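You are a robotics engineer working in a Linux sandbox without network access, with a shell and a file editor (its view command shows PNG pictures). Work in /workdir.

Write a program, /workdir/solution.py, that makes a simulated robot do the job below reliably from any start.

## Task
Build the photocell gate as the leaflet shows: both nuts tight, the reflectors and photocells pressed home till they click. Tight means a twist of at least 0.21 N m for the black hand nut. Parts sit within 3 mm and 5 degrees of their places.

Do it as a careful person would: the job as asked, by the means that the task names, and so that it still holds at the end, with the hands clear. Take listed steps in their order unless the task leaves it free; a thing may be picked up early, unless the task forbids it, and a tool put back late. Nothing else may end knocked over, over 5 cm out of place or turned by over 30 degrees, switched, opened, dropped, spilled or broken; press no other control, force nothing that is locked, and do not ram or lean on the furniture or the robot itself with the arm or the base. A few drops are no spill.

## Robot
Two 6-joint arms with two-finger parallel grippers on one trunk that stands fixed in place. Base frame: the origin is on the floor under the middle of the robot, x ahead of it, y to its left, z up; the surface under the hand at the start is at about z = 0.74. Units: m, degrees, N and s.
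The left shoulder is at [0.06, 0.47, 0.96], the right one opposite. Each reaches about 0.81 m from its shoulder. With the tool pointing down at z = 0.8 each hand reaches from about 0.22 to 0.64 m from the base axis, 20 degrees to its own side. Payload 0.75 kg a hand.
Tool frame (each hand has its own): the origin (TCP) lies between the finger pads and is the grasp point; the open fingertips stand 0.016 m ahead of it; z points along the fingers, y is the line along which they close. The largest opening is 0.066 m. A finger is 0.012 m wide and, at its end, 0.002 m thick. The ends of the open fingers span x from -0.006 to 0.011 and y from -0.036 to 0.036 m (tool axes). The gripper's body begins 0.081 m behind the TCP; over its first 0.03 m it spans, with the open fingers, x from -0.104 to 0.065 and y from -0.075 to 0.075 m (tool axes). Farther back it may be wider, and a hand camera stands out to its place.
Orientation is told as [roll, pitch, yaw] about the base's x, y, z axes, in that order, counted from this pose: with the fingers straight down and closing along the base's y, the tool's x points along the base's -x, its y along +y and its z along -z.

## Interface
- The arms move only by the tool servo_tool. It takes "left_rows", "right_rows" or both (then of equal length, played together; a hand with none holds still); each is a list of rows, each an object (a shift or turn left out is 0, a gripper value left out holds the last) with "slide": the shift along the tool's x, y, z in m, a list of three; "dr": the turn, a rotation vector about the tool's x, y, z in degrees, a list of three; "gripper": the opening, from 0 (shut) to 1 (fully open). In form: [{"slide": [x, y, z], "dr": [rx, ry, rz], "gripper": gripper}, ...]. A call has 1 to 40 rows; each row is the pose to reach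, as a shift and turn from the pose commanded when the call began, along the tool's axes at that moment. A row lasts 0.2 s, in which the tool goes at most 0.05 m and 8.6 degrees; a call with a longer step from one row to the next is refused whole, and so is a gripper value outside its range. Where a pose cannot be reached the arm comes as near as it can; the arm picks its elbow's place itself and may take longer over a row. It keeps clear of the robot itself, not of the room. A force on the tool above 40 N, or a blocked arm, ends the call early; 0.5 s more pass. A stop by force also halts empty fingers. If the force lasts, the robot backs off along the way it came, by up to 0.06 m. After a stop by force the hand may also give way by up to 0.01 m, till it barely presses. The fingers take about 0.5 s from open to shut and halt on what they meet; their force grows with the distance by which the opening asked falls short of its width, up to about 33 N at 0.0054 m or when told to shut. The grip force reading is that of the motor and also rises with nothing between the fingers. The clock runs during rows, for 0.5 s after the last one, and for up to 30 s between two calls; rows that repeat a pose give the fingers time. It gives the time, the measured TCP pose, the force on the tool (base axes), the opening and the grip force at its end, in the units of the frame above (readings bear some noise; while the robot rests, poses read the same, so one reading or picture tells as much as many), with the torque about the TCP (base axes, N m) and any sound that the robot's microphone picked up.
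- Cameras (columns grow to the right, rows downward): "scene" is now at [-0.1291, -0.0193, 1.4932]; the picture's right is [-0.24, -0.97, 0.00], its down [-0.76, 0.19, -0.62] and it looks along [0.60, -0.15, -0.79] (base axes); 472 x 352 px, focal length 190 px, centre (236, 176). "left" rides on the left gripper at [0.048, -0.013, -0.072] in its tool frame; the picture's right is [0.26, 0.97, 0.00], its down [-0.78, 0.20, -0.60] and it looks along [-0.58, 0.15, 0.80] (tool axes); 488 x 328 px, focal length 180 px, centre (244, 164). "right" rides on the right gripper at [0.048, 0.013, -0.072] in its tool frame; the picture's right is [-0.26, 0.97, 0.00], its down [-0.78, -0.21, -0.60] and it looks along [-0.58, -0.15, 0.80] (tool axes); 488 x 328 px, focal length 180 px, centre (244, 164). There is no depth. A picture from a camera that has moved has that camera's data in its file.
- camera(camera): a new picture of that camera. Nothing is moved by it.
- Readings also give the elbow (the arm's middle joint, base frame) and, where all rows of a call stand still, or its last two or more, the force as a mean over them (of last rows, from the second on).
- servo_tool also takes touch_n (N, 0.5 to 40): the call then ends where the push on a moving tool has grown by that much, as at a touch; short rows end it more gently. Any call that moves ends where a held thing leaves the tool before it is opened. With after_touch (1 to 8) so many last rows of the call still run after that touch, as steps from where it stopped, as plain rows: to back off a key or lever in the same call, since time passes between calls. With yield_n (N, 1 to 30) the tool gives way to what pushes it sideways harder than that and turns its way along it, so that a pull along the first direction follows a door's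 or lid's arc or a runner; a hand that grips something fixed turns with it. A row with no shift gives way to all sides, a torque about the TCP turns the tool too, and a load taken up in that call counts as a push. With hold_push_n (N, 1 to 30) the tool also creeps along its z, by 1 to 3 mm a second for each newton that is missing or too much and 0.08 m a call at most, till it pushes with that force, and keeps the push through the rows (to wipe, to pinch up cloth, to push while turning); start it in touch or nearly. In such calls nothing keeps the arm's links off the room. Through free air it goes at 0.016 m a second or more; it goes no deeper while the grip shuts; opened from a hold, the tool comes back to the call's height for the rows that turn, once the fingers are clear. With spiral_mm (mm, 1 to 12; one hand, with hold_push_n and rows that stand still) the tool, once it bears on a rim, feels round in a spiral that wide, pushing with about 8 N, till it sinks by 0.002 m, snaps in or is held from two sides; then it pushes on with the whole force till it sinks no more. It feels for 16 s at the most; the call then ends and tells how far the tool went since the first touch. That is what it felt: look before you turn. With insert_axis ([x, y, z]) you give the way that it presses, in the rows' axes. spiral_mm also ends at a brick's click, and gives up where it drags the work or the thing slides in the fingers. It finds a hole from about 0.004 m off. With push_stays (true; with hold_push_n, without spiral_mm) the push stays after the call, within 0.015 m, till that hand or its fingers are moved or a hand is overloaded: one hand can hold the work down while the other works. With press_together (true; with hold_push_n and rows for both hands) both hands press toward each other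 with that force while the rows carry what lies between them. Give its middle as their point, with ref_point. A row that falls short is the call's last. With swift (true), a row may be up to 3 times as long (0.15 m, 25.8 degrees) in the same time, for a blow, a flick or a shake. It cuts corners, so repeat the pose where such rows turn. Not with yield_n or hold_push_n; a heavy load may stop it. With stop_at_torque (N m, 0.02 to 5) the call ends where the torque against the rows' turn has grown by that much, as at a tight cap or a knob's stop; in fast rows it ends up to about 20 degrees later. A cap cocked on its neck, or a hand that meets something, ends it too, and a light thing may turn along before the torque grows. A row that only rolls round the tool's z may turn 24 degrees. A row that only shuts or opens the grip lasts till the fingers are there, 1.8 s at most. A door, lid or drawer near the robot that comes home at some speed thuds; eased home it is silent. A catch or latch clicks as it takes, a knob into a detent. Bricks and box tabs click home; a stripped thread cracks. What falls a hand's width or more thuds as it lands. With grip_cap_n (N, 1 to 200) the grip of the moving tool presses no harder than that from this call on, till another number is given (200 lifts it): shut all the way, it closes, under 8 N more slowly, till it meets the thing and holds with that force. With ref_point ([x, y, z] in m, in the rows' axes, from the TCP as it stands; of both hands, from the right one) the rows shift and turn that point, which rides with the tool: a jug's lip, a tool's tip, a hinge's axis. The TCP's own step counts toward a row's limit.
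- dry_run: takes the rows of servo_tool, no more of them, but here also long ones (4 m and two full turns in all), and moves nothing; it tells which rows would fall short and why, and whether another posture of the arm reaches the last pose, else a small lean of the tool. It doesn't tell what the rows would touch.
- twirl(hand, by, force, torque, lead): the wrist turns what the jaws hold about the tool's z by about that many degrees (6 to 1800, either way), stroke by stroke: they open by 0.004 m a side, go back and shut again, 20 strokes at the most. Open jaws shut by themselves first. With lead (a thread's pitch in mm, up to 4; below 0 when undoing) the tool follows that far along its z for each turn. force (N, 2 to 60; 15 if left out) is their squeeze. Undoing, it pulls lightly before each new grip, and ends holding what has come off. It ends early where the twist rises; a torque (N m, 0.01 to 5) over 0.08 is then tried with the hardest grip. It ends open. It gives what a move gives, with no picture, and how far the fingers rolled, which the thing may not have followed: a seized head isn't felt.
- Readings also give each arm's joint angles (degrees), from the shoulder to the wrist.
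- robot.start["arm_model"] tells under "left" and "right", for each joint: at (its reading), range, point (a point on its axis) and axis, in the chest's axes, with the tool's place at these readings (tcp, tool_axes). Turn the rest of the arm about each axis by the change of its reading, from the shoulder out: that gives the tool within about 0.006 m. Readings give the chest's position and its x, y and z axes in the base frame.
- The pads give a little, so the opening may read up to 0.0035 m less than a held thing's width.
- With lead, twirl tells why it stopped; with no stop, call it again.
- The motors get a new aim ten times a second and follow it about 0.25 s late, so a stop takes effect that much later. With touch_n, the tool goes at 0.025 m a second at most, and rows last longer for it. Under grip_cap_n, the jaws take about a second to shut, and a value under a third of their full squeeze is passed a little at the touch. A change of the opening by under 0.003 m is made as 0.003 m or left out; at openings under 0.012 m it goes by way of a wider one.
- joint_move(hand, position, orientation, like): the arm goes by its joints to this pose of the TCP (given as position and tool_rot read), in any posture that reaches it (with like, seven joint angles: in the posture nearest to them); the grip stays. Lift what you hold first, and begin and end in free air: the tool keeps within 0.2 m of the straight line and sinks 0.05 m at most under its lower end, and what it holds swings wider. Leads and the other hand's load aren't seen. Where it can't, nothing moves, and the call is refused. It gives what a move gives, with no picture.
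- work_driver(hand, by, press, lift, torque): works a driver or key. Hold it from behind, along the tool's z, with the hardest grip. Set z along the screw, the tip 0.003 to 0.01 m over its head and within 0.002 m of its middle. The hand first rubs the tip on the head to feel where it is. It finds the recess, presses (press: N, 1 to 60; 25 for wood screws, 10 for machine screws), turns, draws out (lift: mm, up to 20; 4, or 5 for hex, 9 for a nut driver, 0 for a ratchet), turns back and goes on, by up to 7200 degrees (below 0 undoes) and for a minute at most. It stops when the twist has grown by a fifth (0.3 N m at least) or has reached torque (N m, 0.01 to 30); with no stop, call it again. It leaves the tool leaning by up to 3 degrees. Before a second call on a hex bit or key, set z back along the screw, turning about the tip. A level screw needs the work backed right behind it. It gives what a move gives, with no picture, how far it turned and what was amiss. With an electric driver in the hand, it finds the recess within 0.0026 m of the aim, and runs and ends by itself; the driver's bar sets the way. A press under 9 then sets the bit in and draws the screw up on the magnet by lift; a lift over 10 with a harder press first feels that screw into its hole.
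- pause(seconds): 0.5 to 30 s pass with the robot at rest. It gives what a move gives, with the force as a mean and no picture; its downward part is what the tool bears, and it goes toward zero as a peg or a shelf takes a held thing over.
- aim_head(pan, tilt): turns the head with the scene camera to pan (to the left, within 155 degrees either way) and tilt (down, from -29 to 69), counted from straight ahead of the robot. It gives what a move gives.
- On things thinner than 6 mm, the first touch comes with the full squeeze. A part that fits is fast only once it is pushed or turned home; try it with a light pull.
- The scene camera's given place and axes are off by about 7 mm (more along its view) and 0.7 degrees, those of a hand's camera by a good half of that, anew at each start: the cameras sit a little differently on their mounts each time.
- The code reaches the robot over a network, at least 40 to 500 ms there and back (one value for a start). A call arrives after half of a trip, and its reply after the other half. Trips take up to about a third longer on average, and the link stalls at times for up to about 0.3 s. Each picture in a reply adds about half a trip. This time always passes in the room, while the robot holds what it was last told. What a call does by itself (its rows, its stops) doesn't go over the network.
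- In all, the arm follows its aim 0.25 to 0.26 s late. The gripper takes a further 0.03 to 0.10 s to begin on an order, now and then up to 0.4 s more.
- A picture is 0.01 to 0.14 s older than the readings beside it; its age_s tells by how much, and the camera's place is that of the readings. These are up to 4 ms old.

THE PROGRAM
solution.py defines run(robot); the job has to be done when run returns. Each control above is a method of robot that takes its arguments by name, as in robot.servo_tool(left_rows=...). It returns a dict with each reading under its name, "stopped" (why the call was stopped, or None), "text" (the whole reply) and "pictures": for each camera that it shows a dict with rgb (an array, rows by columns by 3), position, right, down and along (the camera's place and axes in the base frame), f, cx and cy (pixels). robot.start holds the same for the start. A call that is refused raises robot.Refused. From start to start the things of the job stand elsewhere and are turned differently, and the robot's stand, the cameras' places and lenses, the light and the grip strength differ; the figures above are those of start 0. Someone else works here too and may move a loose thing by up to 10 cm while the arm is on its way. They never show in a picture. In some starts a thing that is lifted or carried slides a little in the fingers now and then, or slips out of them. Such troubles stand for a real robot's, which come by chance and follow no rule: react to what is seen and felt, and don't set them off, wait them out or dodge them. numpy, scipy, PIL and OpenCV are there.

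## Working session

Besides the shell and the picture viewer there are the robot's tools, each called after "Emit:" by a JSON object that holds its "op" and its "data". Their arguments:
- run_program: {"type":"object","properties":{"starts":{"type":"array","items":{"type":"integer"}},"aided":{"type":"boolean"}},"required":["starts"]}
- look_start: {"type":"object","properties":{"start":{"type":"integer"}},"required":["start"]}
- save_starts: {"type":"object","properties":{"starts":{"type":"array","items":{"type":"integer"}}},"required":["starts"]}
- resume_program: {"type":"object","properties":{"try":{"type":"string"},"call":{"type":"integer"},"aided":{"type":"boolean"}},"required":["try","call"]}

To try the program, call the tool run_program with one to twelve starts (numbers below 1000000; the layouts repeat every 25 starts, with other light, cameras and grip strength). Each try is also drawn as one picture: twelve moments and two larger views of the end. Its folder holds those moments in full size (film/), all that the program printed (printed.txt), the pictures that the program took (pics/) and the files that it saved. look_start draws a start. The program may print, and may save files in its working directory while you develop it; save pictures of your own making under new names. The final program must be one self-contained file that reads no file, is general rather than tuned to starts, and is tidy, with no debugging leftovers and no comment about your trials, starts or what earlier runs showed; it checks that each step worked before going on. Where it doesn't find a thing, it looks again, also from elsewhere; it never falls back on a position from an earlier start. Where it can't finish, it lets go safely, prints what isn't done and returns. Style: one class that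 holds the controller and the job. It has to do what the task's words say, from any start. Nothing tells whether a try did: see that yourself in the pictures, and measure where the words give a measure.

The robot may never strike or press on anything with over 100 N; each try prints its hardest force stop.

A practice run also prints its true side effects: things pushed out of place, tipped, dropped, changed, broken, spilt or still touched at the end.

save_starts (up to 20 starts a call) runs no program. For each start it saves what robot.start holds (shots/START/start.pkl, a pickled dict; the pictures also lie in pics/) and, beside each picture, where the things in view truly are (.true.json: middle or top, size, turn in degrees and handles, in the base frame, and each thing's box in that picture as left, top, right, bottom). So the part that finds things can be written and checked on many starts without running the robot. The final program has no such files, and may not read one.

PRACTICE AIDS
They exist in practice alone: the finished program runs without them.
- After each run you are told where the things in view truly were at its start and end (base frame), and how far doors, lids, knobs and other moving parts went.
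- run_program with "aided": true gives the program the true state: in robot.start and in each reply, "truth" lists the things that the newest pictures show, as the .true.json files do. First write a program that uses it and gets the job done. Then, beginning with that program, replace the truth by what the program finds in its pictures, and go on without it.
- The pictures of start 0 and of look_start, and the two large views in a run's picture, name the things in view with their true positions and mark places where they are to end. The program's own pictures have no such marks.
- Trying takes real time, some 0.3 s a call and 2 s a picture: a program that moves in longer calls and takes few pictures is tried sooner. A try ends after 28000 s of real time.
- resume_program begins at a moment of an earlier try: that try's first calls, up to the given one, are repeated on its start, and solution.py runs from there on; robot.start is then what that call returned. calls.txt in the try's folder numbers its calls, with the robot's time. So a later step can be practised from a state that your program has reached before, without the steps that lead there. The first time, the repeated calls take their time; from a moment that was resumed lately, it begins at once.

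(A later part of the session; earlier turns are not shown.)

```bash
cd /workdir; cat src/b_vision.py src/z_dev.py
```

```text
# ---------------------------------------------------------------- pictures

def ramp(values, low, high):
    return np.clip((values - low) / (high - low), 0, 1)


def project(view, points):
    return view.focal * points[..., :2] / np.maximum(points[..., 2:], 3 * MM) + view.centre


def inside(view, pixels, margin=3):
    return np.all((pixels > margin) & (pixels < view.size - 1 - margin), -1)


def pixel_values(layers, layer, pixels):
    columns, rows = np.moveaxis((pixels + 0.5).astype(int), -1, 0)
    return layers[layer, rows.clip(0, layers.shape[1] - 1), columns.clip(0, layers.shape[2] - 1)]


def silhouette(view, shape, pose):
    mask = np.zeros(view.size[::-1], np.uint8)
    for corners in shape.corners:
        points = apply(pose, corners)
        if points[:, 2].max() > 0.01:
            cv2.fillConvexPoly(mask, cv2.convexHull(project(view, points).round().astype(np.int32)), 1)
    return mask


def grown(mask, pixels):
    return cv2.dilate(mask.astype(np.uint8), np.ones((2 * pixels + 1, 2 * pixels + 1))) > 0


def describe(view, rgb, on_table):
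    """Adds colour and edge layers to a view. Colours are told relative to the table, whatever the light."""
    tone = np.log(cv2.GaussianBlur(rgb, (0, 0), 0.8) + 8)
    chosen = tone[on_table] if on_table.sum() > 500 else tone.reshape(-1, 3)
    chosen = chosen[chosen.sum(1) >= np.percentile(chosen.sum(1), 30)]
    yellowness = chosen[:, 1] - chosen[:, 2]
    table = np.median(chosen[yellowness >= np.median(yellowness)], 0)
    tone -= table
    redness, blueness, light = tone[..., 0] - tone[..., 1], tone[..., 2] - tone[..., 1], tone.mean(2)
    around = cv2.morphologyEx(np.minimum(light, 0), cv2.MORPH_CLOSE, np.ones((41, 41)))
    warm, green = ramp(redness, 0.12, 0.28), ramp(-redness, 0.2, 0.3) * ramp(-blueness, -0.1, 0)
    yellow = ramp(-blueness / np.maximum(redness, 0.1), 0.08, 0.22)
    blue = ramp(blueness, 0.22, 0.3) * ramp(-light, 0.05, 0.25)
    plain = (1 - warm) * (1 - green) * (1 - blue)
    view.colours = np.array([warm * (1 - yellow), warm * yellow, green, blue,
                             plain * ramp(blueness, 0.04, 0.1) * ramp(light, -0.95, -0.65),
                             plain * ramp(-light + 0.5 * np.maximum(around, -0.8), 0.4, 0.7), 0 * light])
    view.table = (np.abs(redness) < 0.06) & (np.abs(blueness) < 0.06) & (light > -0.9)
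    view.contrasts = cv2.transform(rgb / np.exp(table), np.array([[0.33, 0.33, 0.33], [1.2, -1.2, 0], [0, -1.5, 1.5]]))
    smooth = cv2.GaussianBlur(view.contrasts, (0, 0), 1.3)
    across, down = (cv2.Sobel(smooth, cv2.CV_32F, dx, 1 - dx) / (smooth[..., :1] + 0.3) / 8 for dx in (1, 0))
    view.edges = np.array([np.tanh(norm(across * float(np.cos(a)) + down * float(np.sin(a))) / 0.06)
                           for a in np.arange(8) * np.pi / 8])


def hidden(points, blockers):
    """Tells which points (camera frame) lie behind one of the blockers: (model, pose, margin)."""
    found = np.zeros(len(points), bool)
    rays, reach = unit(points), norm(points)
    for shape, pose, margin in blockers:
        middles = apply(pose, shape.middles)
        ahead = rays @ middles.T
        near = (np.sum(middles ** 2, 1) - ahead ** 2 < (shape.radii + 2 * MM) ** 2) & (ahead - shape.radii < reach[:, None])
        which, solid = np.nonzero(near)
        if len(which):
            planes = shape.planes[solid]
            slope = np.einsum("ijk,ik->ij", planes[..., :3], points[which] @ pose[:3, :3])
            crossing = -(planes @ inverse(pose)[:, 3] - margin) / np.where(np.abs(slope) < 1e-12, 1e-12, slope)
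            entry, leaving = np.where(slope < 0, crossing, 0).max(1), np.where(slope < 0, 1, crossing).min(1)
            found[which[entry < np.minimum(leaving, 1)]] = True
    return found


def outline(view, shape, pose, blockers):
    """The edges of a model that a camera sees: points, pixels, outward normals and weights."""
    to_eye = unit(inverse(pose)[:3, 3] - shape.points)
    a, b = np.sum(shape.face * to_eye, 1), np.sum(shape.other_face * to_eye, 1)
    rim = shape.crease == 2
    index = np.flatnonzero(np.where(rim, a > 0.2, (a * b < 0) | ((shape.crease == 1) & (a > 0.2) & (b > 0.2))))
    outward = shape.face[index] + shape.other_face[index]
    points = apply(pose, shape.points[index])
    pixels = project(view, points)
    tangent = (project(view, points + 1e-4 * shape.along[index] @ pose[:3, :3].T) - pixels) / 1e-4
    normals = unit(tangent[:, ::-1] * [1, -1])
    normals *= np.sign(np.sum(normals * (project(view, points + 1e-4 * outward @ pose[:3, :3].T) - pixels), 1))[:, None]
    contour = (a * b < 0)[index] & ~rim[index]
    weights = np.minimum(norm(tangent) * shape.length[index] / 3, 1) * np.where(contour | rim[index], 1, 0.4)
    own = ~hidden(points + 0.3 * MM * outward @ pose[:3, :3].T, [(shape, pose, 0)])
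    seen = own & (points[:, 2] > 0.02) & inside(view, pixels)
    seen[seen] = ~hidden(points[seen], blockers)
    return Record(index=index[seen], points=points[seen], pixels=pixels[seen], normals=normals[seen], weights=weights[seen],
                  colours=np.where(contour, shape.colour[index], CHROME)[seen],
                  share=weights[seen].sum() / (weights[own].sum() + 1e-9))


def edge_motion(view, edges):
    """Pixels by which each edge sample moves along its normal for a twist in the camera's frame."""
    points, normals = edges.points, edges.normals
    slide = view.focal * np.c_[normals, -np.sum(normals * points[:, :2], 1) / points[:, 2]] / points[:, 2:]
    return np.c_[slide, np.cross(points, slide)]


def doubt(view, edges, covariance):
    """Pixels by which the edges may be off."""
    motion = edge_motion(view, edges)
    return np.sqrt(np.average(np.sum(motion @ covariance * motion, 1), weights=edges.weights))


def search(view, edges, covariance, random):
    """The twist, drawn from a covariance, that lays the edges best on the picture, and its score."""
    take = random.choice(len(edges.weights), 110, p=edges.weights / edges.weights.sum())
    points, normals, colours = edges.points[take], edges.normals[take], edges.colours[take]
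    direction = np.round(np.arctan2(normals[:, 1], normals[:, 0]) * 8 / np.pi).astype(int) % 8
    values, vectors = np.linalg.eigh(covariance)
    root, spread = vectors * np.sqrt(np.maximum(values, 0)), doubt(view, edges, covariance)
    best, scale, count = np.zeros(6), 1.2, int(np.clip(15 * spread ** 2, 200, 2500))
    while True:
        draws = best + np.vstack([np.zeros(6), scale * random.normal(size=(count, 6)) @ root.T])
        turned = np.cross(draws[:, None, 3:], points) + draws[:, None, :3]
        pixels = project(view, points + turned)
        gap = normals * np.clip(0.25 * scale * spread, 1.8, 4)
        scores = (pixel_values(view.edges, direction, pixels) + pixel_values(view.colours, colours, pixels - gap)
                  - pixel_values(view.colours, colours, pixels + gap))
        scores = np.where(pixel_values(view.clear[None], 0, pixels) & inside(view, pixels, 0), scores, 0.3).mean(1)
        best, scale, count = draws[scores.argmax()], scale * 0.35, 200
        if scale * spread < 0.7:
            return best, scores.max()


def edge_offsets(view, pixels, normals, reach):
    """Distance along each normal to the likeliest edge, and that edge's strength."""
    steps = np.arange(-reach - 2, reach + 2.01, 0.5)
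    places = (pixels[:, None] + normals[:, None] * steps[:, None]).astype(np.float32)
    profile = cv2.remap(view.contrasts, places, None, cv2.INTER_LINEAR, borderMode=cv2.BORDER_REPLICATE)
    change, steps = norm(profile[:, 4:] - profile[:, :-4]), steps[3:-3]
    middle = change[:, 1:-1]
    peaks = (middle >= change[:, :-2]) & (middle > change[:, 2:])
    scores = peaks * middle / (middle + 0.15) * np.exp(-0.5 * (steps / reach) ** 2)
    best = scores.argmax(1)
    before, at, after = (change[np.arange(len(best)), best + k] for k in range(3))
    offsets = steps[best] + 0.25 * (before - after) / np.minimum(before - 2 * at + after, -1e-6)
    return np.clip(offsets, -reach, reach), at * (scores.max(1) > 0)


def measure(view, edges, reach):
    """What the picture says about a model's twist (information matrix and vector), and how well the model fits."""
    offsets, strength = edge_offsets(view, edges.pixels, edges.normals, reach)
    weights = edges.weights * strength ** 2 / (strength ** 2 + 0.1 ** 2) / (1 + (3 * offsets / reach) ** 2)
    weights *= 5 / (1 + weights.sum() / 80)
    motion = np.c_[edge_motion(view, edges), np.ones(len(offsets))]
    matrix, vector = motion.T @ (motion * weights[:, None]), motion.T @ (weights * offsets)
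    blur = matrix[:6, 6] / (matrix[6, 6] + 1 / 0.25 ** 2)
    coloured = edges.weights * (edges.colours != CHROME)
    fill = pixel_values(view.colours, edges.colours, edges.pixels - 2 * edges.normals)
    return Record(matrix=matrix[:6, :6] - np.outer(blur, matrix[6, :6]), vector=vector[:6] - blur * vector[6],
                  match=np.average(ramp(strength, 0.03, 0.09) * ramp(-np.abs(offsets), -1.4, -0.7), weights=edges.weights),
                  fill=(coloured @ fill + 0.25) / (coloured.sum() + 0.5), size=edges.weights.sum(), share=edges.share)


def find_eye(hand, picture, opening):
    """The hand camera's pose on the gripper, from the outline of the open fingers."""
    view = Record(focal=picture["f"], centre=np.array([picture["cx"], picture["cy"]]) - 0.5)
    view.contrasts = picture["rgb"].astype(np.float32) / 250
    tip, far_tip, knee, heel = FINGER_CORNERS + Y * opening / 2
    lines = [(tip, far_tip, knee, np.linspace(0.2, 0.8, 6)), (tip, knee, heel, np.linspace(0.04, 0.85, 24)),
             (far_tip, heel, knee, np.linspace(0.04, 0.85, 24))]
    marks = np.array([np.array([a + (b - a) * t, b - a, a - c]) * [1, side, 1]
                      for side in (1, -1) for a, b, c, parts in lines for t in parts])

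    def edges_from(eye):
        points, along, outward = apply(inverse(eye), marks[:, 0]), marks[:, 1] @ eye[:3, :3], marks[:, 2] @ eye[:3, :3]
        pixels = project(view, points)
        normals = unit((project(view, points + MM * along) - pixels)[:, ::-1] * [1, -1])
        normals *= np.sign(np.sum(normals * (project(view, points + MM * outward) - pixels), 1))[:, None]
        return Record(points=points, pixels=pixels, normals=normals)

    edges, shifts = edges_from(CAMERA[hand]), grid(*[np.arange(-12, 12.1, 1.2) * MM] * 3)
    tone = cv2.GaussianBlur(np.log(view.contrasts.mean(2) + 0.04), (0, 0), 2.5)
    places = project(view, edges.points - shifts[:, None]).astype(np.float32)
    rise = sum(cv2.remap(cv2.Sobel(tone, cv2.CV_32F, 1 - k, k) / 8, places, None, cv2.INTER_LINEAR) * edges.normals[:, k]
               for k in (0, 1))
    error = np.r_[shifts[np.tanh(rise / 0.1).mean(1).argmax()], 0, 0, 0]
    prior = np.diag(np.repeat([4 * MM, 0.005], 3) ** -2.0)
    for reach in (5, 4, 3, 2, 2, 2):
        edges = edges_from(CAMERA[hand] @ twist(error))
        offsets, strength = edge_offsets(view, edges.pixels, edges.normals, reach)
        motion, weights = -edge_motion(view, edges), 4 * ramp(strength, 0.03, 0.28) / (1 + (3 * offsets / reach) ** 2)
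        error += np.linalg.solve(prior + motion.T @ (motion * weights[:, None]), motion.T @ (weights * offsets) - prior @ error)
    return CAMERA[hand] @ twist(error)



# ---------------------------------------------------------------- development harness
import os,pickle,time,traceback
np.set_printoptions(linewidth=220,suppress=True,precision=1)
NAME={'gate base':'base','gate post':'post','guide block':'block','cross bar':'bar','black hand nut':'nut','barrel photocell':'photocell','reflector':'reflector','leaflet':'leaflet'}
class Tap:
    def __init__(s,robot): s.r=robot;s.Refused=robot.Refused;s.start=robot.start;s.n=0;s.log=open('replies.pkl','wb');s.truth=[];pickle.dump(('start',{},robot.start),s.log)
    def __getattr__(s,name):
        def f(**k):
            s.n+=1;r=getattr(s.r,name)(**k);pickle.dump((name,k,r),s.log);s.log.flush()
            if name=='camera': s.truth=r.get('truth',[]);s.rgb=r['pictures'][k['camera']]['rgb']
            else:
                x=[l for l in r['text'].split('\n') if not (l.startswith('stops so far') and 'stopped' not in r['text']) and not l.startswith(('time','left_','right_','chest','head pan','left joints','right joints','truth'))]
                if x: print(f'  [{s.n}] {name}:',' | '.join(x)[:400],flush=True)
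            return r
        return f
def draw(g,view,rgb,scale=2):
    m=cv2.resize(rgb[...,::-1],None,fx=scale,fy=scale,interpolation=cv2.INTER_CUBIC);L=[]
    for t,pose,e in g.outlines(view,g.things):
        col=(255,255,0) if g.fits(t.fit) else (255,0,255)
        for u in e.pixels: cv2.circle(m,tuple(int(round(((a+.5)*scale-.5)*16)) for a in u),8,col,-1,cv2.LINE_AA,4)
        L.append((e.pixels.mean(0)*scale,t))
    flip=view.camera!='scene'
    if flip: m=m[::-1,::-1].copy()
    for u,t in L:
        if flip: u=np.array(m.shape[1::-1])-u
        if t.fit: cv2.putText(m,f'{t.kind[:3]} {t.fit.match*100:.0f} {t.fit.fill*100:.0f}',(int(u[0])+8,int(u[1])+25),0,.4,(0,255,255),1,cv2.LINE_AA)
    cv2.putText(m,f'{g.robot.n} {view.camera}',(5,20),0,.6,(0,255,255),2)
    return m
def P(p): return '(%.0f,%.0f,%.0f y%.0f t%.0f)'%(*p[:3,3]*1e3,heading(p[:3,0]),angle(p[:3,2],Z))
class Dev(GateBuilder):
    def say(s,*a): print(f'[{s.robot.n} {s.reading["time"]:.0f}s]',*a,flush=True)
    def look(s,camera):
        v=super().look(camera);os.makedirs('seen',exist_ok=True);cv2.imwrite(f'seen/{s.robot.n:04d}.jpg',draw(s,v,s.robot.rgb));return v
    def true(s,kind,near):
        "true foot of the thing of a kind nearest to a point, in the true base's frame"
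        T=s.robot.truth;b=[t for t in T if t['name']=='gate base'];c=[t for t in T if NAME[t['name']]==kind]
        if not b or not c: return ''
        t=min(c,key=lambda t:norm(np.array(t['centre'])-near));yaw=b[0]['yaw']+180*(abs(wrap(b[0]['yaw']-heading(s.base.local[:3,0])))>90)
        return f"TRUE {apply(inverse(frame([*b[0]['centre'][:2],TABLE])@turn(Z,yaw)),t['centre'])*1e3} tilt {t['tilt']} yaw {wrap(t['yaw']-yaw,90):.0f}"
    def est(s,t):
        p=inverse(s.pose(s.base))@s.pose(t);return f"{t.kind} est {apply(p,t.shape.middle)*1e3} z-axis {p[:2,2]/DEG} yaw {wrap(heading(p[:3,0]),90):.1f}"+(f' fit {t.fit.match:.2f} {t.fit.fill:.2f} {t.fit.share:.2f} ' if t.fit else ' unseen ')+s.true(t.kind,s.middle(t))
    def pick(s,hand,thing,grasp):
        s.say('pick',hand,thing.kind,P(s.pose(thing)),'lean %.0f'%angle((s.pose(thing)@grasp)[:3,2],-Z));super().pick(hand,thing,grasp)
        s.say('  holds %.1f'%(s.opening(hand)*1e3),'in hand off',untwist(frame(-PAD)@thing.local@grasp@frame(PAD))/np.repeat([MM,DEG],3),thing.fit and '%.2f %.2f'%(thing.fit.match,thing.fit.fill))
    def put_down(s,hand,pose):
        t=s.held(hand);super().put_down(hand,pose);s.say('  put at',P(pose),'now',P(s.pose(t)),t.fit and '%.2f %.2f'%(t.fit.match,t.fit.fill))
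    def plan_tow(s,thing,trouble):
        p=super().plan_tow(thing,trouble);s.say('tow',thing.kind,P(thing.local),'%.1f'%trouble(thing.local),p and (p[0],P(p[2][-1]),[t.kind for t in p[3]]));return p
    def settle(s,hand,goal,point,tol):
        n=s.robot.n;m0=apply(goal,point)-apply(s.tool(hand),point);r=super().settle(hand,goal,point,tol)
        if tol<1e-3 or s.robot.n-n>3: s.say('    settle',s.robot.n-n,m0*1e3,'->',(apply(goal,point)-apply(s.tool(hand),point))*1e3)
        return r
    def command(s,hand,steps,opening=None,**o):
        q0=s.joints(hand);a0=s.aim[hand];r=super().command(hand,steps,opening,**o)
        with open('moves.pkl','ab') as f: pickle.dump((s.robot.n,hand,q0,a0,np.array(steps),s.joints(hand),s.reading[hand+'_ft_force'],s.reading[hand+'_torque'],s.aim_known[hand],getattr(s.held(hand),'kind',None)),f)
        return r
    def bear(s,hand,point,forces,shifts=((0,0),)):
        p0=apply(s.tool(hand),point);r=super().bear(hand,point,forces,shifts);t=s.held(hand)
        s.say('    bear',forces[-1],'w %.0f'%(np.ptp(np.array(shifts)[:,0])*500),'moved',(apply(s.tool(hand),point)-p0)*1e3,'foot',apply(inverse(s.pose(s.base))@s.tool(hand),point)*1e3,s.reading[hand+'_ft_force']);return r
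    def fit(s,kind,place):
        s.call('pause',seconds=.5);s.checkpoint(f'{kind}{place}_{s.robot.n}');r=super().fit(kind,place);s.say('DONE',kind,place);return r
    def line_up(s,thing,place,entry,shift):
        r=super().line_up(thing,place,entry,shift);s.say('  lined up',shift[:2]*1e3,s.est(thing));return r
    def feel_in(s,thing,touch):
        r=super().feel_in(thing,touch);s.say('  feel_in',r,'sunk %.1f'%(s.sunk(thing,touch)*1e3));return r
    def press_home(s,thing,touch):
        r=super().press_home(thing,touch);s.say('  press_home',r,'sunk %.1f'%(s.sunk(thing,touch)*1e3));return r
    def accept(s,thing,place):
        s.say('  accept?',s.est(thing));super().accept(thing,place)
    def reach_round(s,nut,point):
        super().reach_round(nut,point);s.say('  round',s.est(nut))
    def twist_felt(s,d):
        r=super().twist_felt(d);s.tw=getattr(s,'tw',[])+[(r,round(s.opening('left')*1e3,1))];return r
    def tighten(s,nut):
        s.tw=[];r=super().tighten(nut);s.say('  TIGHT %.2f'%r,s.tw,'grip',s.reading['left_grasp_force']);return r
    def search(s):
        s.say('search',s.missing());super().search();s.say('searched',s.missing(),s.stock())
    def survey(s):
        r=super().survey();s.say('survey',s.missing(),s.stock());return r
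    def stock(s): return ' '.join(f'{t.kind[:3]}{P(s.pose(t))}t{t.trust}' for t in s.things if t.seat is None and t.kind not in FIXED)
    def inspect_load(s,hand):
        t=s.held(hand);a=t.local;n=s.robot.n;super().inspect_load(hand);d=untwist(frame(-PAD)@t.local@inverse(a)@frame(PAD))/np.repeat([MM,DEG],3)
        if norm(d[:3])>1.5 or norm(d[3:])>2.5 or s.robot.n-n>1: s.say('  SLID',t.kind,d,s.robot.n-n,t.fit and '%.2f %.2f'%(t.fit.match,t.fit.fill))
    def checkpoint(s,name):
        d={k:v for k,v in s.__dict__.items() if k!='robot'};pickle.dump((s.robot.n,d),open(f'ck_{name}.pkl','wb'));s.say('checkpoint',name)
def restore(robot):
    import glob
    for f in sorted(glob.glob('/workdir/runs/*/ck_*.pkl'))[::-1]:
        n,d=pickle.load(open(f,'rb'))
        if 'last_seen' in d and abs(d['reading']['time']-robot.start['time'])<.3 and norm(np.subtract(d['reading']['left_position'],robot.start['left_position']))<1e-3:
            g=Dev.__new__(Dev);g.__dict__=d;g.robot=Tap(robot);g.robot.n=n;print('restored',f)
            for t in g.things: t.shape=MODELS['empty stand' if t.kind=='stand' else t.kind]
            return g
def begin(robot):
    cv2.setNumThreads(1)
    return restore(robot) if robot.start['time']>1 else Dev(Tap(robot))
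def run(robot):
    g=begin(robot)
    try:
        if robot.start['time']>1:
            left=[]
            for k,step in enumerate(STEPS):
                if g.fitted(*step) and (step[0]!='nut' or g.fitted(*step).local[2,3]<.144) : continue
                if not g.attempt(g.fit,*step): left=STEPS[k:];break
        else: left=g.build()
        g.finish();g.say('LEFT',left)
    except Exception: traceback.print_exc(file=__import__('sys').stdout)
```

```bash
cd /workdir; cat src/d_motion.py src/e_plan.py
```

```text
    # ------------------------------------------------------------ moving

    def call(self, control, **arguments):
        try:
            self.reading = {**self.reading, **getattr(self.robot, control)(**arguments)}
        except self.robot.Refused as refusal:
            raise Setback(f"{control} was refused: {refusal}") from refusal
        self.sounds += self.reading["text"].lower()

    def joints_for(self, hand, pose, rounds=3):
        """Joint readings at which the tool truly has a pose."""
        joints = backward(hand, pose)
        for _ in range(rounds):
            joints = backward(hand, forward(hand, joints) @ inverse(calibrated(hand, joints, self.errors[hand])) @ pose)
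        return joints

    def reaches(self, hand, pose, spare=1.0):
        if norm(pose[:3, 3] - pose[:3, 2] * WRIST - SHOULDER[hand]) > 0.61:
            return False
        joints = self.joints_for(hand, pose, 1)
        return bool(np.all(joints > JOINT_LOW + spare * JOINT_SPARE) and np.all(joints < JOINT_HIGH - spare * JOINT_SPARE))

    def held(self, hand):
        return next((thing for thing in self.things if thing.parent == hand), None)

    def obstacles(self, *left_out):
        return [(thing.shape, self.pose(thing), 0.008 * (thing.kind == "leaflet")) for thing in self.things
                if thing.parent not in HANDS and not any(thing is other for other in left_out)]

    @staticmethod
    def room(shape, pose, obstacles):
        return min((gap(shape, pose, other, at) - margin for other, at, margin in obstacles), default=FAR)

    def command(self, hand, steps, opening=None, **options):
        """Commands a series of joint angles. Tells whether the arm got through unstopped."""
        rows = []
        for before, after in zip([self.aim[hand]] + steps, steps):
            change = untwist(inverse(forward(hand, before)) @ forward(hand, after))
            count = int(max(norm(change[:3]) / 0.03, norm(change[3:]) / 0.13, np.abs(after - before).max() / 8.2)) + 1
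            rows += [before + (after - before) * (k + 1) / count for k in range(count)]
        grip = {} if opening is None else {"gripper": min(opening / WIDEST, 1)}
        for first in range(0, len(rows), 40):
            batch, start = rows[first:first + 40], inverse(forward(hand, self.aim[hand]))
            changes = [untwist(start @ forward(hand, joints)) for joints in batch]
            self.call("servo_tool", **options, **{hand + "_rows": [
                dict(slide=change[:3].tolist(), dr=np.degrees(change[3:]).tolist(), **grip) for change in changes]})
            if self.reading["stopped"]:
                # The robot now commands the pose at which it stopped, which can only be guessed.
                self.aim[hand], self.aim_known[hand] = self.joints(hand) + np.minimum(SAG + FRICTION, 0), False
                return False
            self.aim[hand] = batch[-1]
        return True

    def follow(self, hand, poses, opening=None, **options):
        """Moves the tool through true poses, with each joint's command ahead by its friction."""
        steps, before = [], self.joints(hand)
        lead = np.clip(self.aim[hand] - before - SAG, -FRICTION, FRICTION)
        for pose in poses:
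            joints = self.joints_for(hand, pose, 2)
            lead = np.clip(lead + 4 * (joints - before), -FRICTION, FRICTION)
            steps.append(np.clip(joints + SAG + lead, JOINT_LOW, JOINT_HIGH))
            before = joints
        return self.command(hand, steps, opening, **options)

    def glide(self, hand, goal, step=6 * MM, opening=None, **options):
        """Moves the tool on a straight line and slows down at its end."""
        start = self.tool(hand)
        poses = line(start, goal, step)
        return self.follow(hand, poses[:-1] + line(([start] + poses)[-2], goal, step / 2.5), opening, **options)

    def swings(self, hand, point):
        """For a degree of each joint: how far a point of the tool goes, and how far the tool turns about the upright."""
        joints, columns = self.joints(hand), []
        for step in np.eye(6) / 2:
            before, after = (calibrated(hand, joints + side * step, self.errors[hand]) for side in (-1, 1))
            columns.append(np.r_[apply(after, point) - apply(before, point), untwist(after @ inverse(before))[5]])
        return np.transpose(columns)

    def nudges(self, hand, point, shifts):
        """Turns of the wrist's light joints that shift a point of the tool sideways."""
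        return np.array(shifts) @ np.pad(np.linalg.pinv(self.swings(hand, point)[[0, 1, 3], 3:])[:, :2].T, ((0, 0), (3, 0)))

    def bear(self, hand, point, forces, shifts=((0, 0),)):
        """Bears down with a point of the tool, by the give of the joints: a series of forces, and shifts sideways."""
        yields = -np.outer(forces, self.swings(hand, point)[2]) / DEG / STIFFNESS
        return self.command(hand, list(self.joints(hand) + SAG + yields + self.nudges(hand, point, shifts)))

    def settle(self, hand, goal, point, tolerance):
        """Brings a point of the tool to where it is in the goal pose. The last bit is left to the wrist."""
        for _ in range(5):
            joints, miss = self.joints(hand), apply(goal, point) - apply(self.tool(hand), point)
            near = abs(miss[2]) < 2.5 * MM and norm(untwist(inverse(goal) @ self.tool(hand))[3:]) < 1.2 * DEG
            if near and norm(miss[:2]) < tolerance:
                return
            change = self.joints_for(hand, goal) - joints
            if near and norm(miss[:2]) < 2.5 * MM:
                change = 0.8 * self.nudges(hand, point, miss[:2])
            lead, way = self.aim[hand] - joints - SAG, np.sign(change)
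            target = joints + SAG + np.where(np.abs(change) > LEAST_STEP, change + way * np.maximum(way * lead, FRICTION), 0.5 * lead)
            if not self.command(hand, list(np.linspace(self.aim[hand], target, 4)[1:]) + [target]):
                return

    def grip(self, hand, opening, force=FULL_GRIP):
        """Sets the opening (millimetres; 0 grips) and tells what it has become."""
        self.command(hand, [self.aim[hand]] * (3 if force == FULL_GRIP else 6), opening, grip_cap_n=force)
        return self.opening(hand) / MM

    def roll(self, hand, degrees, **options):
        """Turns the wrist's last joint alone; below zero is clockwise."""
        return self.command(hand, [self.aim[hand] + np.eye(6)[5] * degrees] * 2, **options)

    def find_aim(self, hand):
        """In free air: makes the commanded pose a known one again."""
        if not self.aim_known[hand]:
            joints = np.clip(self.joints(hand) + SAG, JOINT_LOW + 1, JOINT_HIGH - 1)
            pose = forward(hand, joints) @ DOWN
            with suppress(Setback):
                self.call("joint_move", hand=hand, position=pose[:3, 3].tolist(),
                          orientation=Rotation.from_matrix(pose[:3, :3]).as_euler("xyz", degrees=True).tolist())
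                self.aim[hand], self.aim_known[hand] = joints, True

    def raised(self, hand, pose, height):
        """A pose lifted to a height, and drawn toward the shoulder as far as the arm's reach asks for."""
        pose = lifted(pose, max(height - pose[2, 3], 0))
        for _ in range(12):
            if self.reaches(hand, pose, 0.5):
                break
            pose = frame(unit((SHOULDER[hand] - pose[:3, 3] + pose[:3, 2] * WRIST) * [1, 1, 0]) * 0.01) @ pose
        return pose

    def route(self, hand, goal):
        """The lowest way to a pose on which the hand and its load keep clear of everything."""
        start, load, obstacles = self.tool(hand), self.held(hand), self.obstacles()
        shapes = [(gripper(hand, round(self.opening(hand) / MM) if load else WIDEST), np.eye(4))]
        shapes += [(load.shape, load.local)] if load else []

        def free(pose):
            return min(min(self.room(shape, pose @ local, obstacles), over_table(shape, pose @ local)) for shape, local in shapes)

        ends, best = [(pose, free(pose) - 2 * MM) for pose in (start, goal)], (-np.inf, None)
        for height in np.r_[0, max(start[2, 3], goal[2, 3]) + np.arange(0, 0.26, 0.025)]:
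            first, last = self.raised(hand, start, height), self.raised(hand, goal, height)
            a, b = self.joints_for(hand, first), self.joints_for(hand, last)
            count = int(max(norm(first[:3, 3] - last[:3, 3]) / 0.022, np.abs(a - b).max() / 7)) + 2
            middle = [calibrated(hand, joints, self.errors[hand]) for joints in np.linspace(a, b, count)]
            poses, spare = line(start, first, 0.015) + middle + [last] + line(last, goal, 0.012), np.inf
            for pose in poses:
                wanted = min([0.018] + [least + 0.15 * norm((pose - end)[:2, 3]) for end, least in ends])
                spare = min(spare, free(pose) - wanted)
                if spare < best[0]:
                    break
            if spare > best[0]:
                best = (spare, poses)
            if spare >= 0:
                break
        return best[1]

    def travel(self, hand, goal, opening=None):
        """Takes a hand through free air to a pose, with the other arm out of its way."""
        other = HANDS[hand == "left"]
        if goal is not PARK[hand]:
            self.park(other)
        for _ in range(3):
            self.find_aim(hand)
            if self.follow(hand, self.route(hand, goal), opening):
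                break
            self.check_load(hand)
            self.glide(hand, self.raised(hand, self.tool(hand), self.tool(hand)[2, 3] + 0.04))
        self.check_load(hand)

    def park(self, hand):
        if norm(self.tool(hand)[:3, 3] - PARK[hand][:3, 3]) > 0.05:
            self.travel(hand, PARK[hand], None if self.held(hand) else WIDEST)

    def check_load(self, hand):
        """Raises Setback if the fingers have lost what they held."""
        load = self.held(hand)
        for _ in range(5):
            if not load or self.reading[hand + "_grasp_force"] > 5 and self.opening(hand) / MM > 0.6 * HANDLING[load.kind].width:
                return
            if self.grip(hand, 0) < 0.6 * HANDLING[load.kind].width:
                break
        self.forget(load)
        raise Setback(f"the {load.kind} slipped out of the fingers")
    # ------------------------------------------------------------ planning

    @staticmethod
    def awkward(hand, tool):
        """A cost for a tool pose: leaning, a turned wrist and a stretched arm are worse."""
        joints = backward(hand, tool)
        return (angle(tool[:3, 2], -Z) / 25 + (joints[5] / 90) ** 2 + (joints[3] / 40) ** 2 + ramp(-joints[2], -55, -30)
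                + 1.5 * ramp(joints[1], 64, 70)
                + 2 * (norm(tool[:2, 2]) > 0.1) * max(0, tool[2, 0]))

    def workable(self, hand, kind, tool, obstacles, rise=0.0):
        """The room around a hand that comes down to a tool pose and opens there; below zero if it cannot."""
        shape, above = gripper(hand, HANDLING[kind].width + PLAY), lifted(tool, rise + HOVER)
        if over_table(shape, tool) < 1.5 * MM or not (self.reaches(hand, tool) and self.reaches(hand, above, 0.5)):
            return -1
        return min(self.room(shape, pose, obstacles) for pose in [tool] + line(tool, above, 0.03)) - 2.5 * MM

    @staticmethod
    def rise(thing):
        """How far a thing has to be lifted to be free."""
        return 0.03 if thing.parent is None else max(HANDLING[thing.kind].depth * MM + 0.02, 0.03)

    def picks(self, hand, thing, pose, grasps, obstacles):
        """The grasps that can be taken on a thing at a pose, with their costs, the best first."""
        tools = pose @ grasps.poses
        wrists = tools[:, :3, 3] - tools[:, :3, 2] * WRIST - SHOULDER[hand]
        likely = np.flatnonzero((tools[:, 2, 2] < -0.45) & (np.abs(tools[:, 2, 1]) < grasps.roll) & (norm(wrists) < 0.61))
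        queue = [(grasps.costs[k] + self.awkward(hand, tools[k]), False, k) for k in likely]
        heapify(queue)
        while queue:
            cost, checked, k = heappop(queue)
            if checked:
                yield cost, grasps.poses[k]
                continue
            room = self.workable(hand, thing.kind, tools[k], obstacles, self.rise(thing) - 0.03)
            if room > -4 * MM:
                heappush(queue, (cost + 3 * ramp(-room, -0.012, 0) - 2 * min(room, 0) / MM, True, k))

    def entries(self, kind, place):
        """The poses, all alike, at which a part begins to go on at its place."""
        base = self.pose(self.base)
        if kind in ("reflector", "post"):
            mouth = apply(base, np.array([place, 0, HANDLING[kind].seat + HANDLING[kind].depth]) * MM)
        elif kind == "photocell":
            mouth = apply(self.pose(self.fitted("bar", 0)), np.array([place, 0, 15]) * MM)
        elif kind == "bar":
            tips = [apply(self.pose(self.fitted("post", x)), Z * 143 * MM) for x in POST_PLACES]
            mouth, base = np.mean(tips, 0), turn(Z, heading(tips[1] - tips[0]) - heading(base[:3, 0])) @ base
        else:
            mouth = apply(self.pose(self.fitted("post", place)), Z * (113 if kind == "block" else 143) * MM)
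        return [frame(mouth, base[:3, :3]) @ turn(Z, spin) for spin in range(90 * (kind == "block"), 360, HANDLING[kind].period)]

    def best_entry(self, kind, place, grasp):
        """The cost and the number of the best of those poses for a grasp, if the hand has room at any."""
        obstacles = self.obstacles(*[self.fitted("post", place)] if kind == "block" else [])
        depth, options = HANDLING[kind].depth * MM, []
        tools = [lifted(entry, -depth) @ grasp for entry in self.entries(kind, place)]
        for cost, k in sorted((self.awkward("left", tool), k) for k, tool in enumerate(tools)):
            if options and cost > min(options)[0]:
                break
            room = self.workable("left", kind, tools[k], obstacles, depth + 0.03 * (kind == "block")) + 2 * MM
            if room > 0:
                options.append((cost + 2 * ramp(-room, -0.008, 0), k))
        return min(options, default=None)

    def fitting_grasp(self, thing, pose, place):
        """The cost of the best grasp with which the left hand takes a part from a pose to its place, and the grasp."""
        if pose[2, 2] < 0.9:
            return None
        for cost, grasp in islice(self.picks("left", thing, pose, grasp_set(thing.kind, "fit"), self.obstacles(thing)), 12):
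            if place is None or self.best_entry(thing.kind, place, grasp):
                return cost, grasp
        return None

    def free_spots(self, thing, obstacles):
        """Places on the table for a thing with their costs, the best first: roomy, and near the left arm."""
        spots = grid(np.arange(0.2, 0.7, 0.02), np.arange(-0.4, 0.6, 0.02))
        points = np.vstack([apply(pose, shape.probes) for shape, pose, _ in obstacles])
        needs = 0.7 * np.clip(points[:, 2] - TABLE - 0.05, 0, 0.09)
        size = norm(thing.shape.half[:2]) if thing.kind != "bar" else 0.03
        room = np.min([cKDTree(points[needs >= need, :2]).query(spots)[0] - need
                       for need in (0, 0.02, 0.04, 0.06) if np.any(needs >= need)], 0) - size
        reach = norm(spots - SHOULDER["left"][:2])
        costs = (3 * ramp(-room, -0.05, 0) + 15 * np.maximum(reach - 0.53, 0) + 3 * (reach > 0.56)
                 + 2 * norm(spots - self.middle(thing)[:2]) + 2 * ramp(self.off_table(spots), -0.1, -0.03))
        good = np.flatnonzero((room > 5 * MM) & (self.off_table(spots) < -0.025 - size) & (reach > 0.27))
        return np.c_[costs, spots][good[np.argsort(costs[good])]]

    def put_down_pose(self, hand, thing, grasp, spots, obstacles, rests):
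        """The cost of the best pose in which a hand can set a thing down with a grasp, and that pose."""
        best = (np.inf, None)
        for rest_cost, rest in rests:
            rest = on_table(thing.kind, frame(-(rest[:3, :3] @ thing.shape.middle)) @ rest)
            tool = rest @ grasp
            if abs(tool[2, 1]) > 0.3 or over_table(gripper(hand, HANDLING[thing.kind].width + PLAY), tool) < 1.5 * MM:
                continue
            for cost, *spot in spots[norm(spots[:, 1:] - SHOULDER[hand][:2]) < 0.59 + WRIST * norm(tool[:2, 2])][:40]:
                if rest_cost + cost + angle(tool[:3, 2], -Z) / 25 > best[0]:
                    break
                for swing in (0, 30, -30, 60, -60):
                    yaw = heading(spot - SHOULDER[hand][:2]) + swing - heading(np.cross(tool[:3, 1], Z))
                    pose = frame((*spot, 0)) @ turn(Z, yaw) @ rest
                    total = rest_cost + cost + self.awkward(hand, pose @ grasp)
                    if (total < best[0] and self.workable(hand, thing.kind, pose @ grasp, obstacles) > 4 * MM
                            and self.room(thing.shape, pose, obstacles) > 0.012):
                        best = (total, pose)
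        return best

    @staticmethod
    def rests(thing, grasp):
        """Resting attitudes that a grasp allows, each with a cost that grows as it is farther from upright."""
        sideways = turn(grasp[:3, 1] * [1, 1, 0] / norm(grasp[:2, 1]), 90)
        return [(0, UPRIGHT), (20, sideways), (20, inverse(sideways)), (40, ON_SIDE @ ON_SIDE)]

    def site(self):
        """The room that the finished gate takes up, as a list of obstacles."""
        return [(MODELS["gate"], self.base.local, 0)]

    def plan_move(self, thing, keep_out):
        """The hand, the grasp and the new pose that best bring a thing upright within the left arm's reach."""
        obstacles, best = self.obstacles(thing), (np.inf, None)
        spots = self.free_spots(thing, obstacles + keep_out)
        for hand in HANDS:
            tried, least = [], np.min(spots[norm(spots[:, 1:] - SHOULDER[hand][:2]) < 0.66, 0], initial=50)
            for cost, grasp in self.picks(hand, thing, self.pose(thing), grasp_set(thing.kind, "move"), obstacles):
                if cost + least > best[0] or len(tried) > 30:
                    break
                attitude = np.r_[grasp[2, :3], grasp[2, 3] * 20]
                if not any(norm(attitude - other) < 0.01 for other in tried):
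                    tried.append(attitude)
                    more, pose = self.put_down_pose(hand, thing, grasp, spots, obstacles, self.rests(thing, grasp))
                    if cost + more < best[0]:
                        best = (cost + more, (hand, grasp, pose))
        return best[1]

    def base_trouble(self, pose):
        """How hard it is to build on the base at a pose: out of the left arm's reach, or where its hand needs room."""
        stations = apply(pose, np.array([[x, 0, 0] for x in POST_PLACES + PEG_PLACES]) * MM)[:, :2]
        reach, shoulder = norm(stations - SHOULDER["left"][:2]), SHOULDER["left"][:2]
        needed = [(HANDOVER, 0.17)] + [(self.middle(post)[:2], 0.145) for post in self.all_of("post") if post.seat is None]
        needed += [(shoulder + 0.58 * unit(bar.local[:2, 3] - shoulder), 0.17) for bar in self.all_of("bar")
                   if norm(bar.local[:2, 3] - shoulder) > 0.58]
        return (60 * max(reach.max() - 0.5, 0) + 60 * max(0.26 - reach.min(), 0)
                + sum(80 * max(distance - norm(stations - place).min(), 0) for place, distance in needed))

    @staticmethod
    def bar_trouble(pose):
        """How far the left hand has to lean to grip the middle of the bar at a pose."""
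        leans = np.arange(-60, 61, 5)
        wrists = apply(pose, np.c_[np.sin(leans * DEG), 0 * leans, np.cos(leans * DEG)] * (WRIST + 0.02)) - SHOULDER["left"]
        return np.min(np.abs(leans) / 12 + 150 * np.maximum(norm(wrists) - 0.575, 0))

    def plan_tow(self, thing, trouble):
        """The cheapest straight pull at one end of a long thing: hand, grasp, poses on the way and parts in the way."""
        start, loose = self.pose(thing), [other for other in self.things if other is not thing and self.is_loose(other)]
        fixed, now, options = self.obstacles(thing, *loose), trouble(start), []
        for end in POST_PLACES:
            for pull in grid(np.arange(0.24, 0.6, 0.02), np.arange(-0.1, 0.58, 0.02)) - apply(start, X * end * MM)[:2]:
                if norm(pull) > 0.02 and pull @ start[:2, 0] * np.sign(end) > -0.5 * norm(pull):
                    cost = trouble(towed(start, end * MM, pull, [1])[0])
                    if cost < now - 0.7:
                        options.append((cost + 4 * norm(pull), end, tuple(pull)))
        best = (np.inf, None)
        for cost, end, pull in sorted(options):
            if cost > best[0]:
                break
            poses = towed(start, end * MM, np.array(pull), np.linspace(0, 1, int(norm(np.array(pull)) / 0.025) + 2))
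            least = min(self.room(thing.shape, start, fixed) - 2 * MM, 0.012)
            if (self.off_table(apply(poses[-1], thing.shape.hull)).max() > -0.015
                    or any(self.room(thing.shape, pose, fixed) < least for pose in poses[::-1])):
                continue
            in_way = [other for other in loose if min(gap(thing.shape, pose, other.shape, other.local) for pose in poses)
                      < min(gap(thing.shape, start, other.shape, other.local) - 2 * MM, 0.022)]
            cost += 0.7 * len(in_way)
            obstacles = self.obstacles(thing, *in_way)
            for hand in HANDS if cost < best[0] else ():
                for more, grasp in islice(self.picks(hand, thing, start, grasp_set(thing.kind, end), obstacles), 6):
                    if cost + 0.3 * more < best[0] and all(
                            self.workable(hand, thing.kind, pose @ grasp, obstacles) > 0 for pose in poses[::-2]):
                        best = (cost + 0.3 * more, (hand, grasp, poses, in_way))
        return best[1]

    @staticmethod
    def is_loose(thing):
        return thing.parent is None and thing.kind not in FIXED + ("base",)
```

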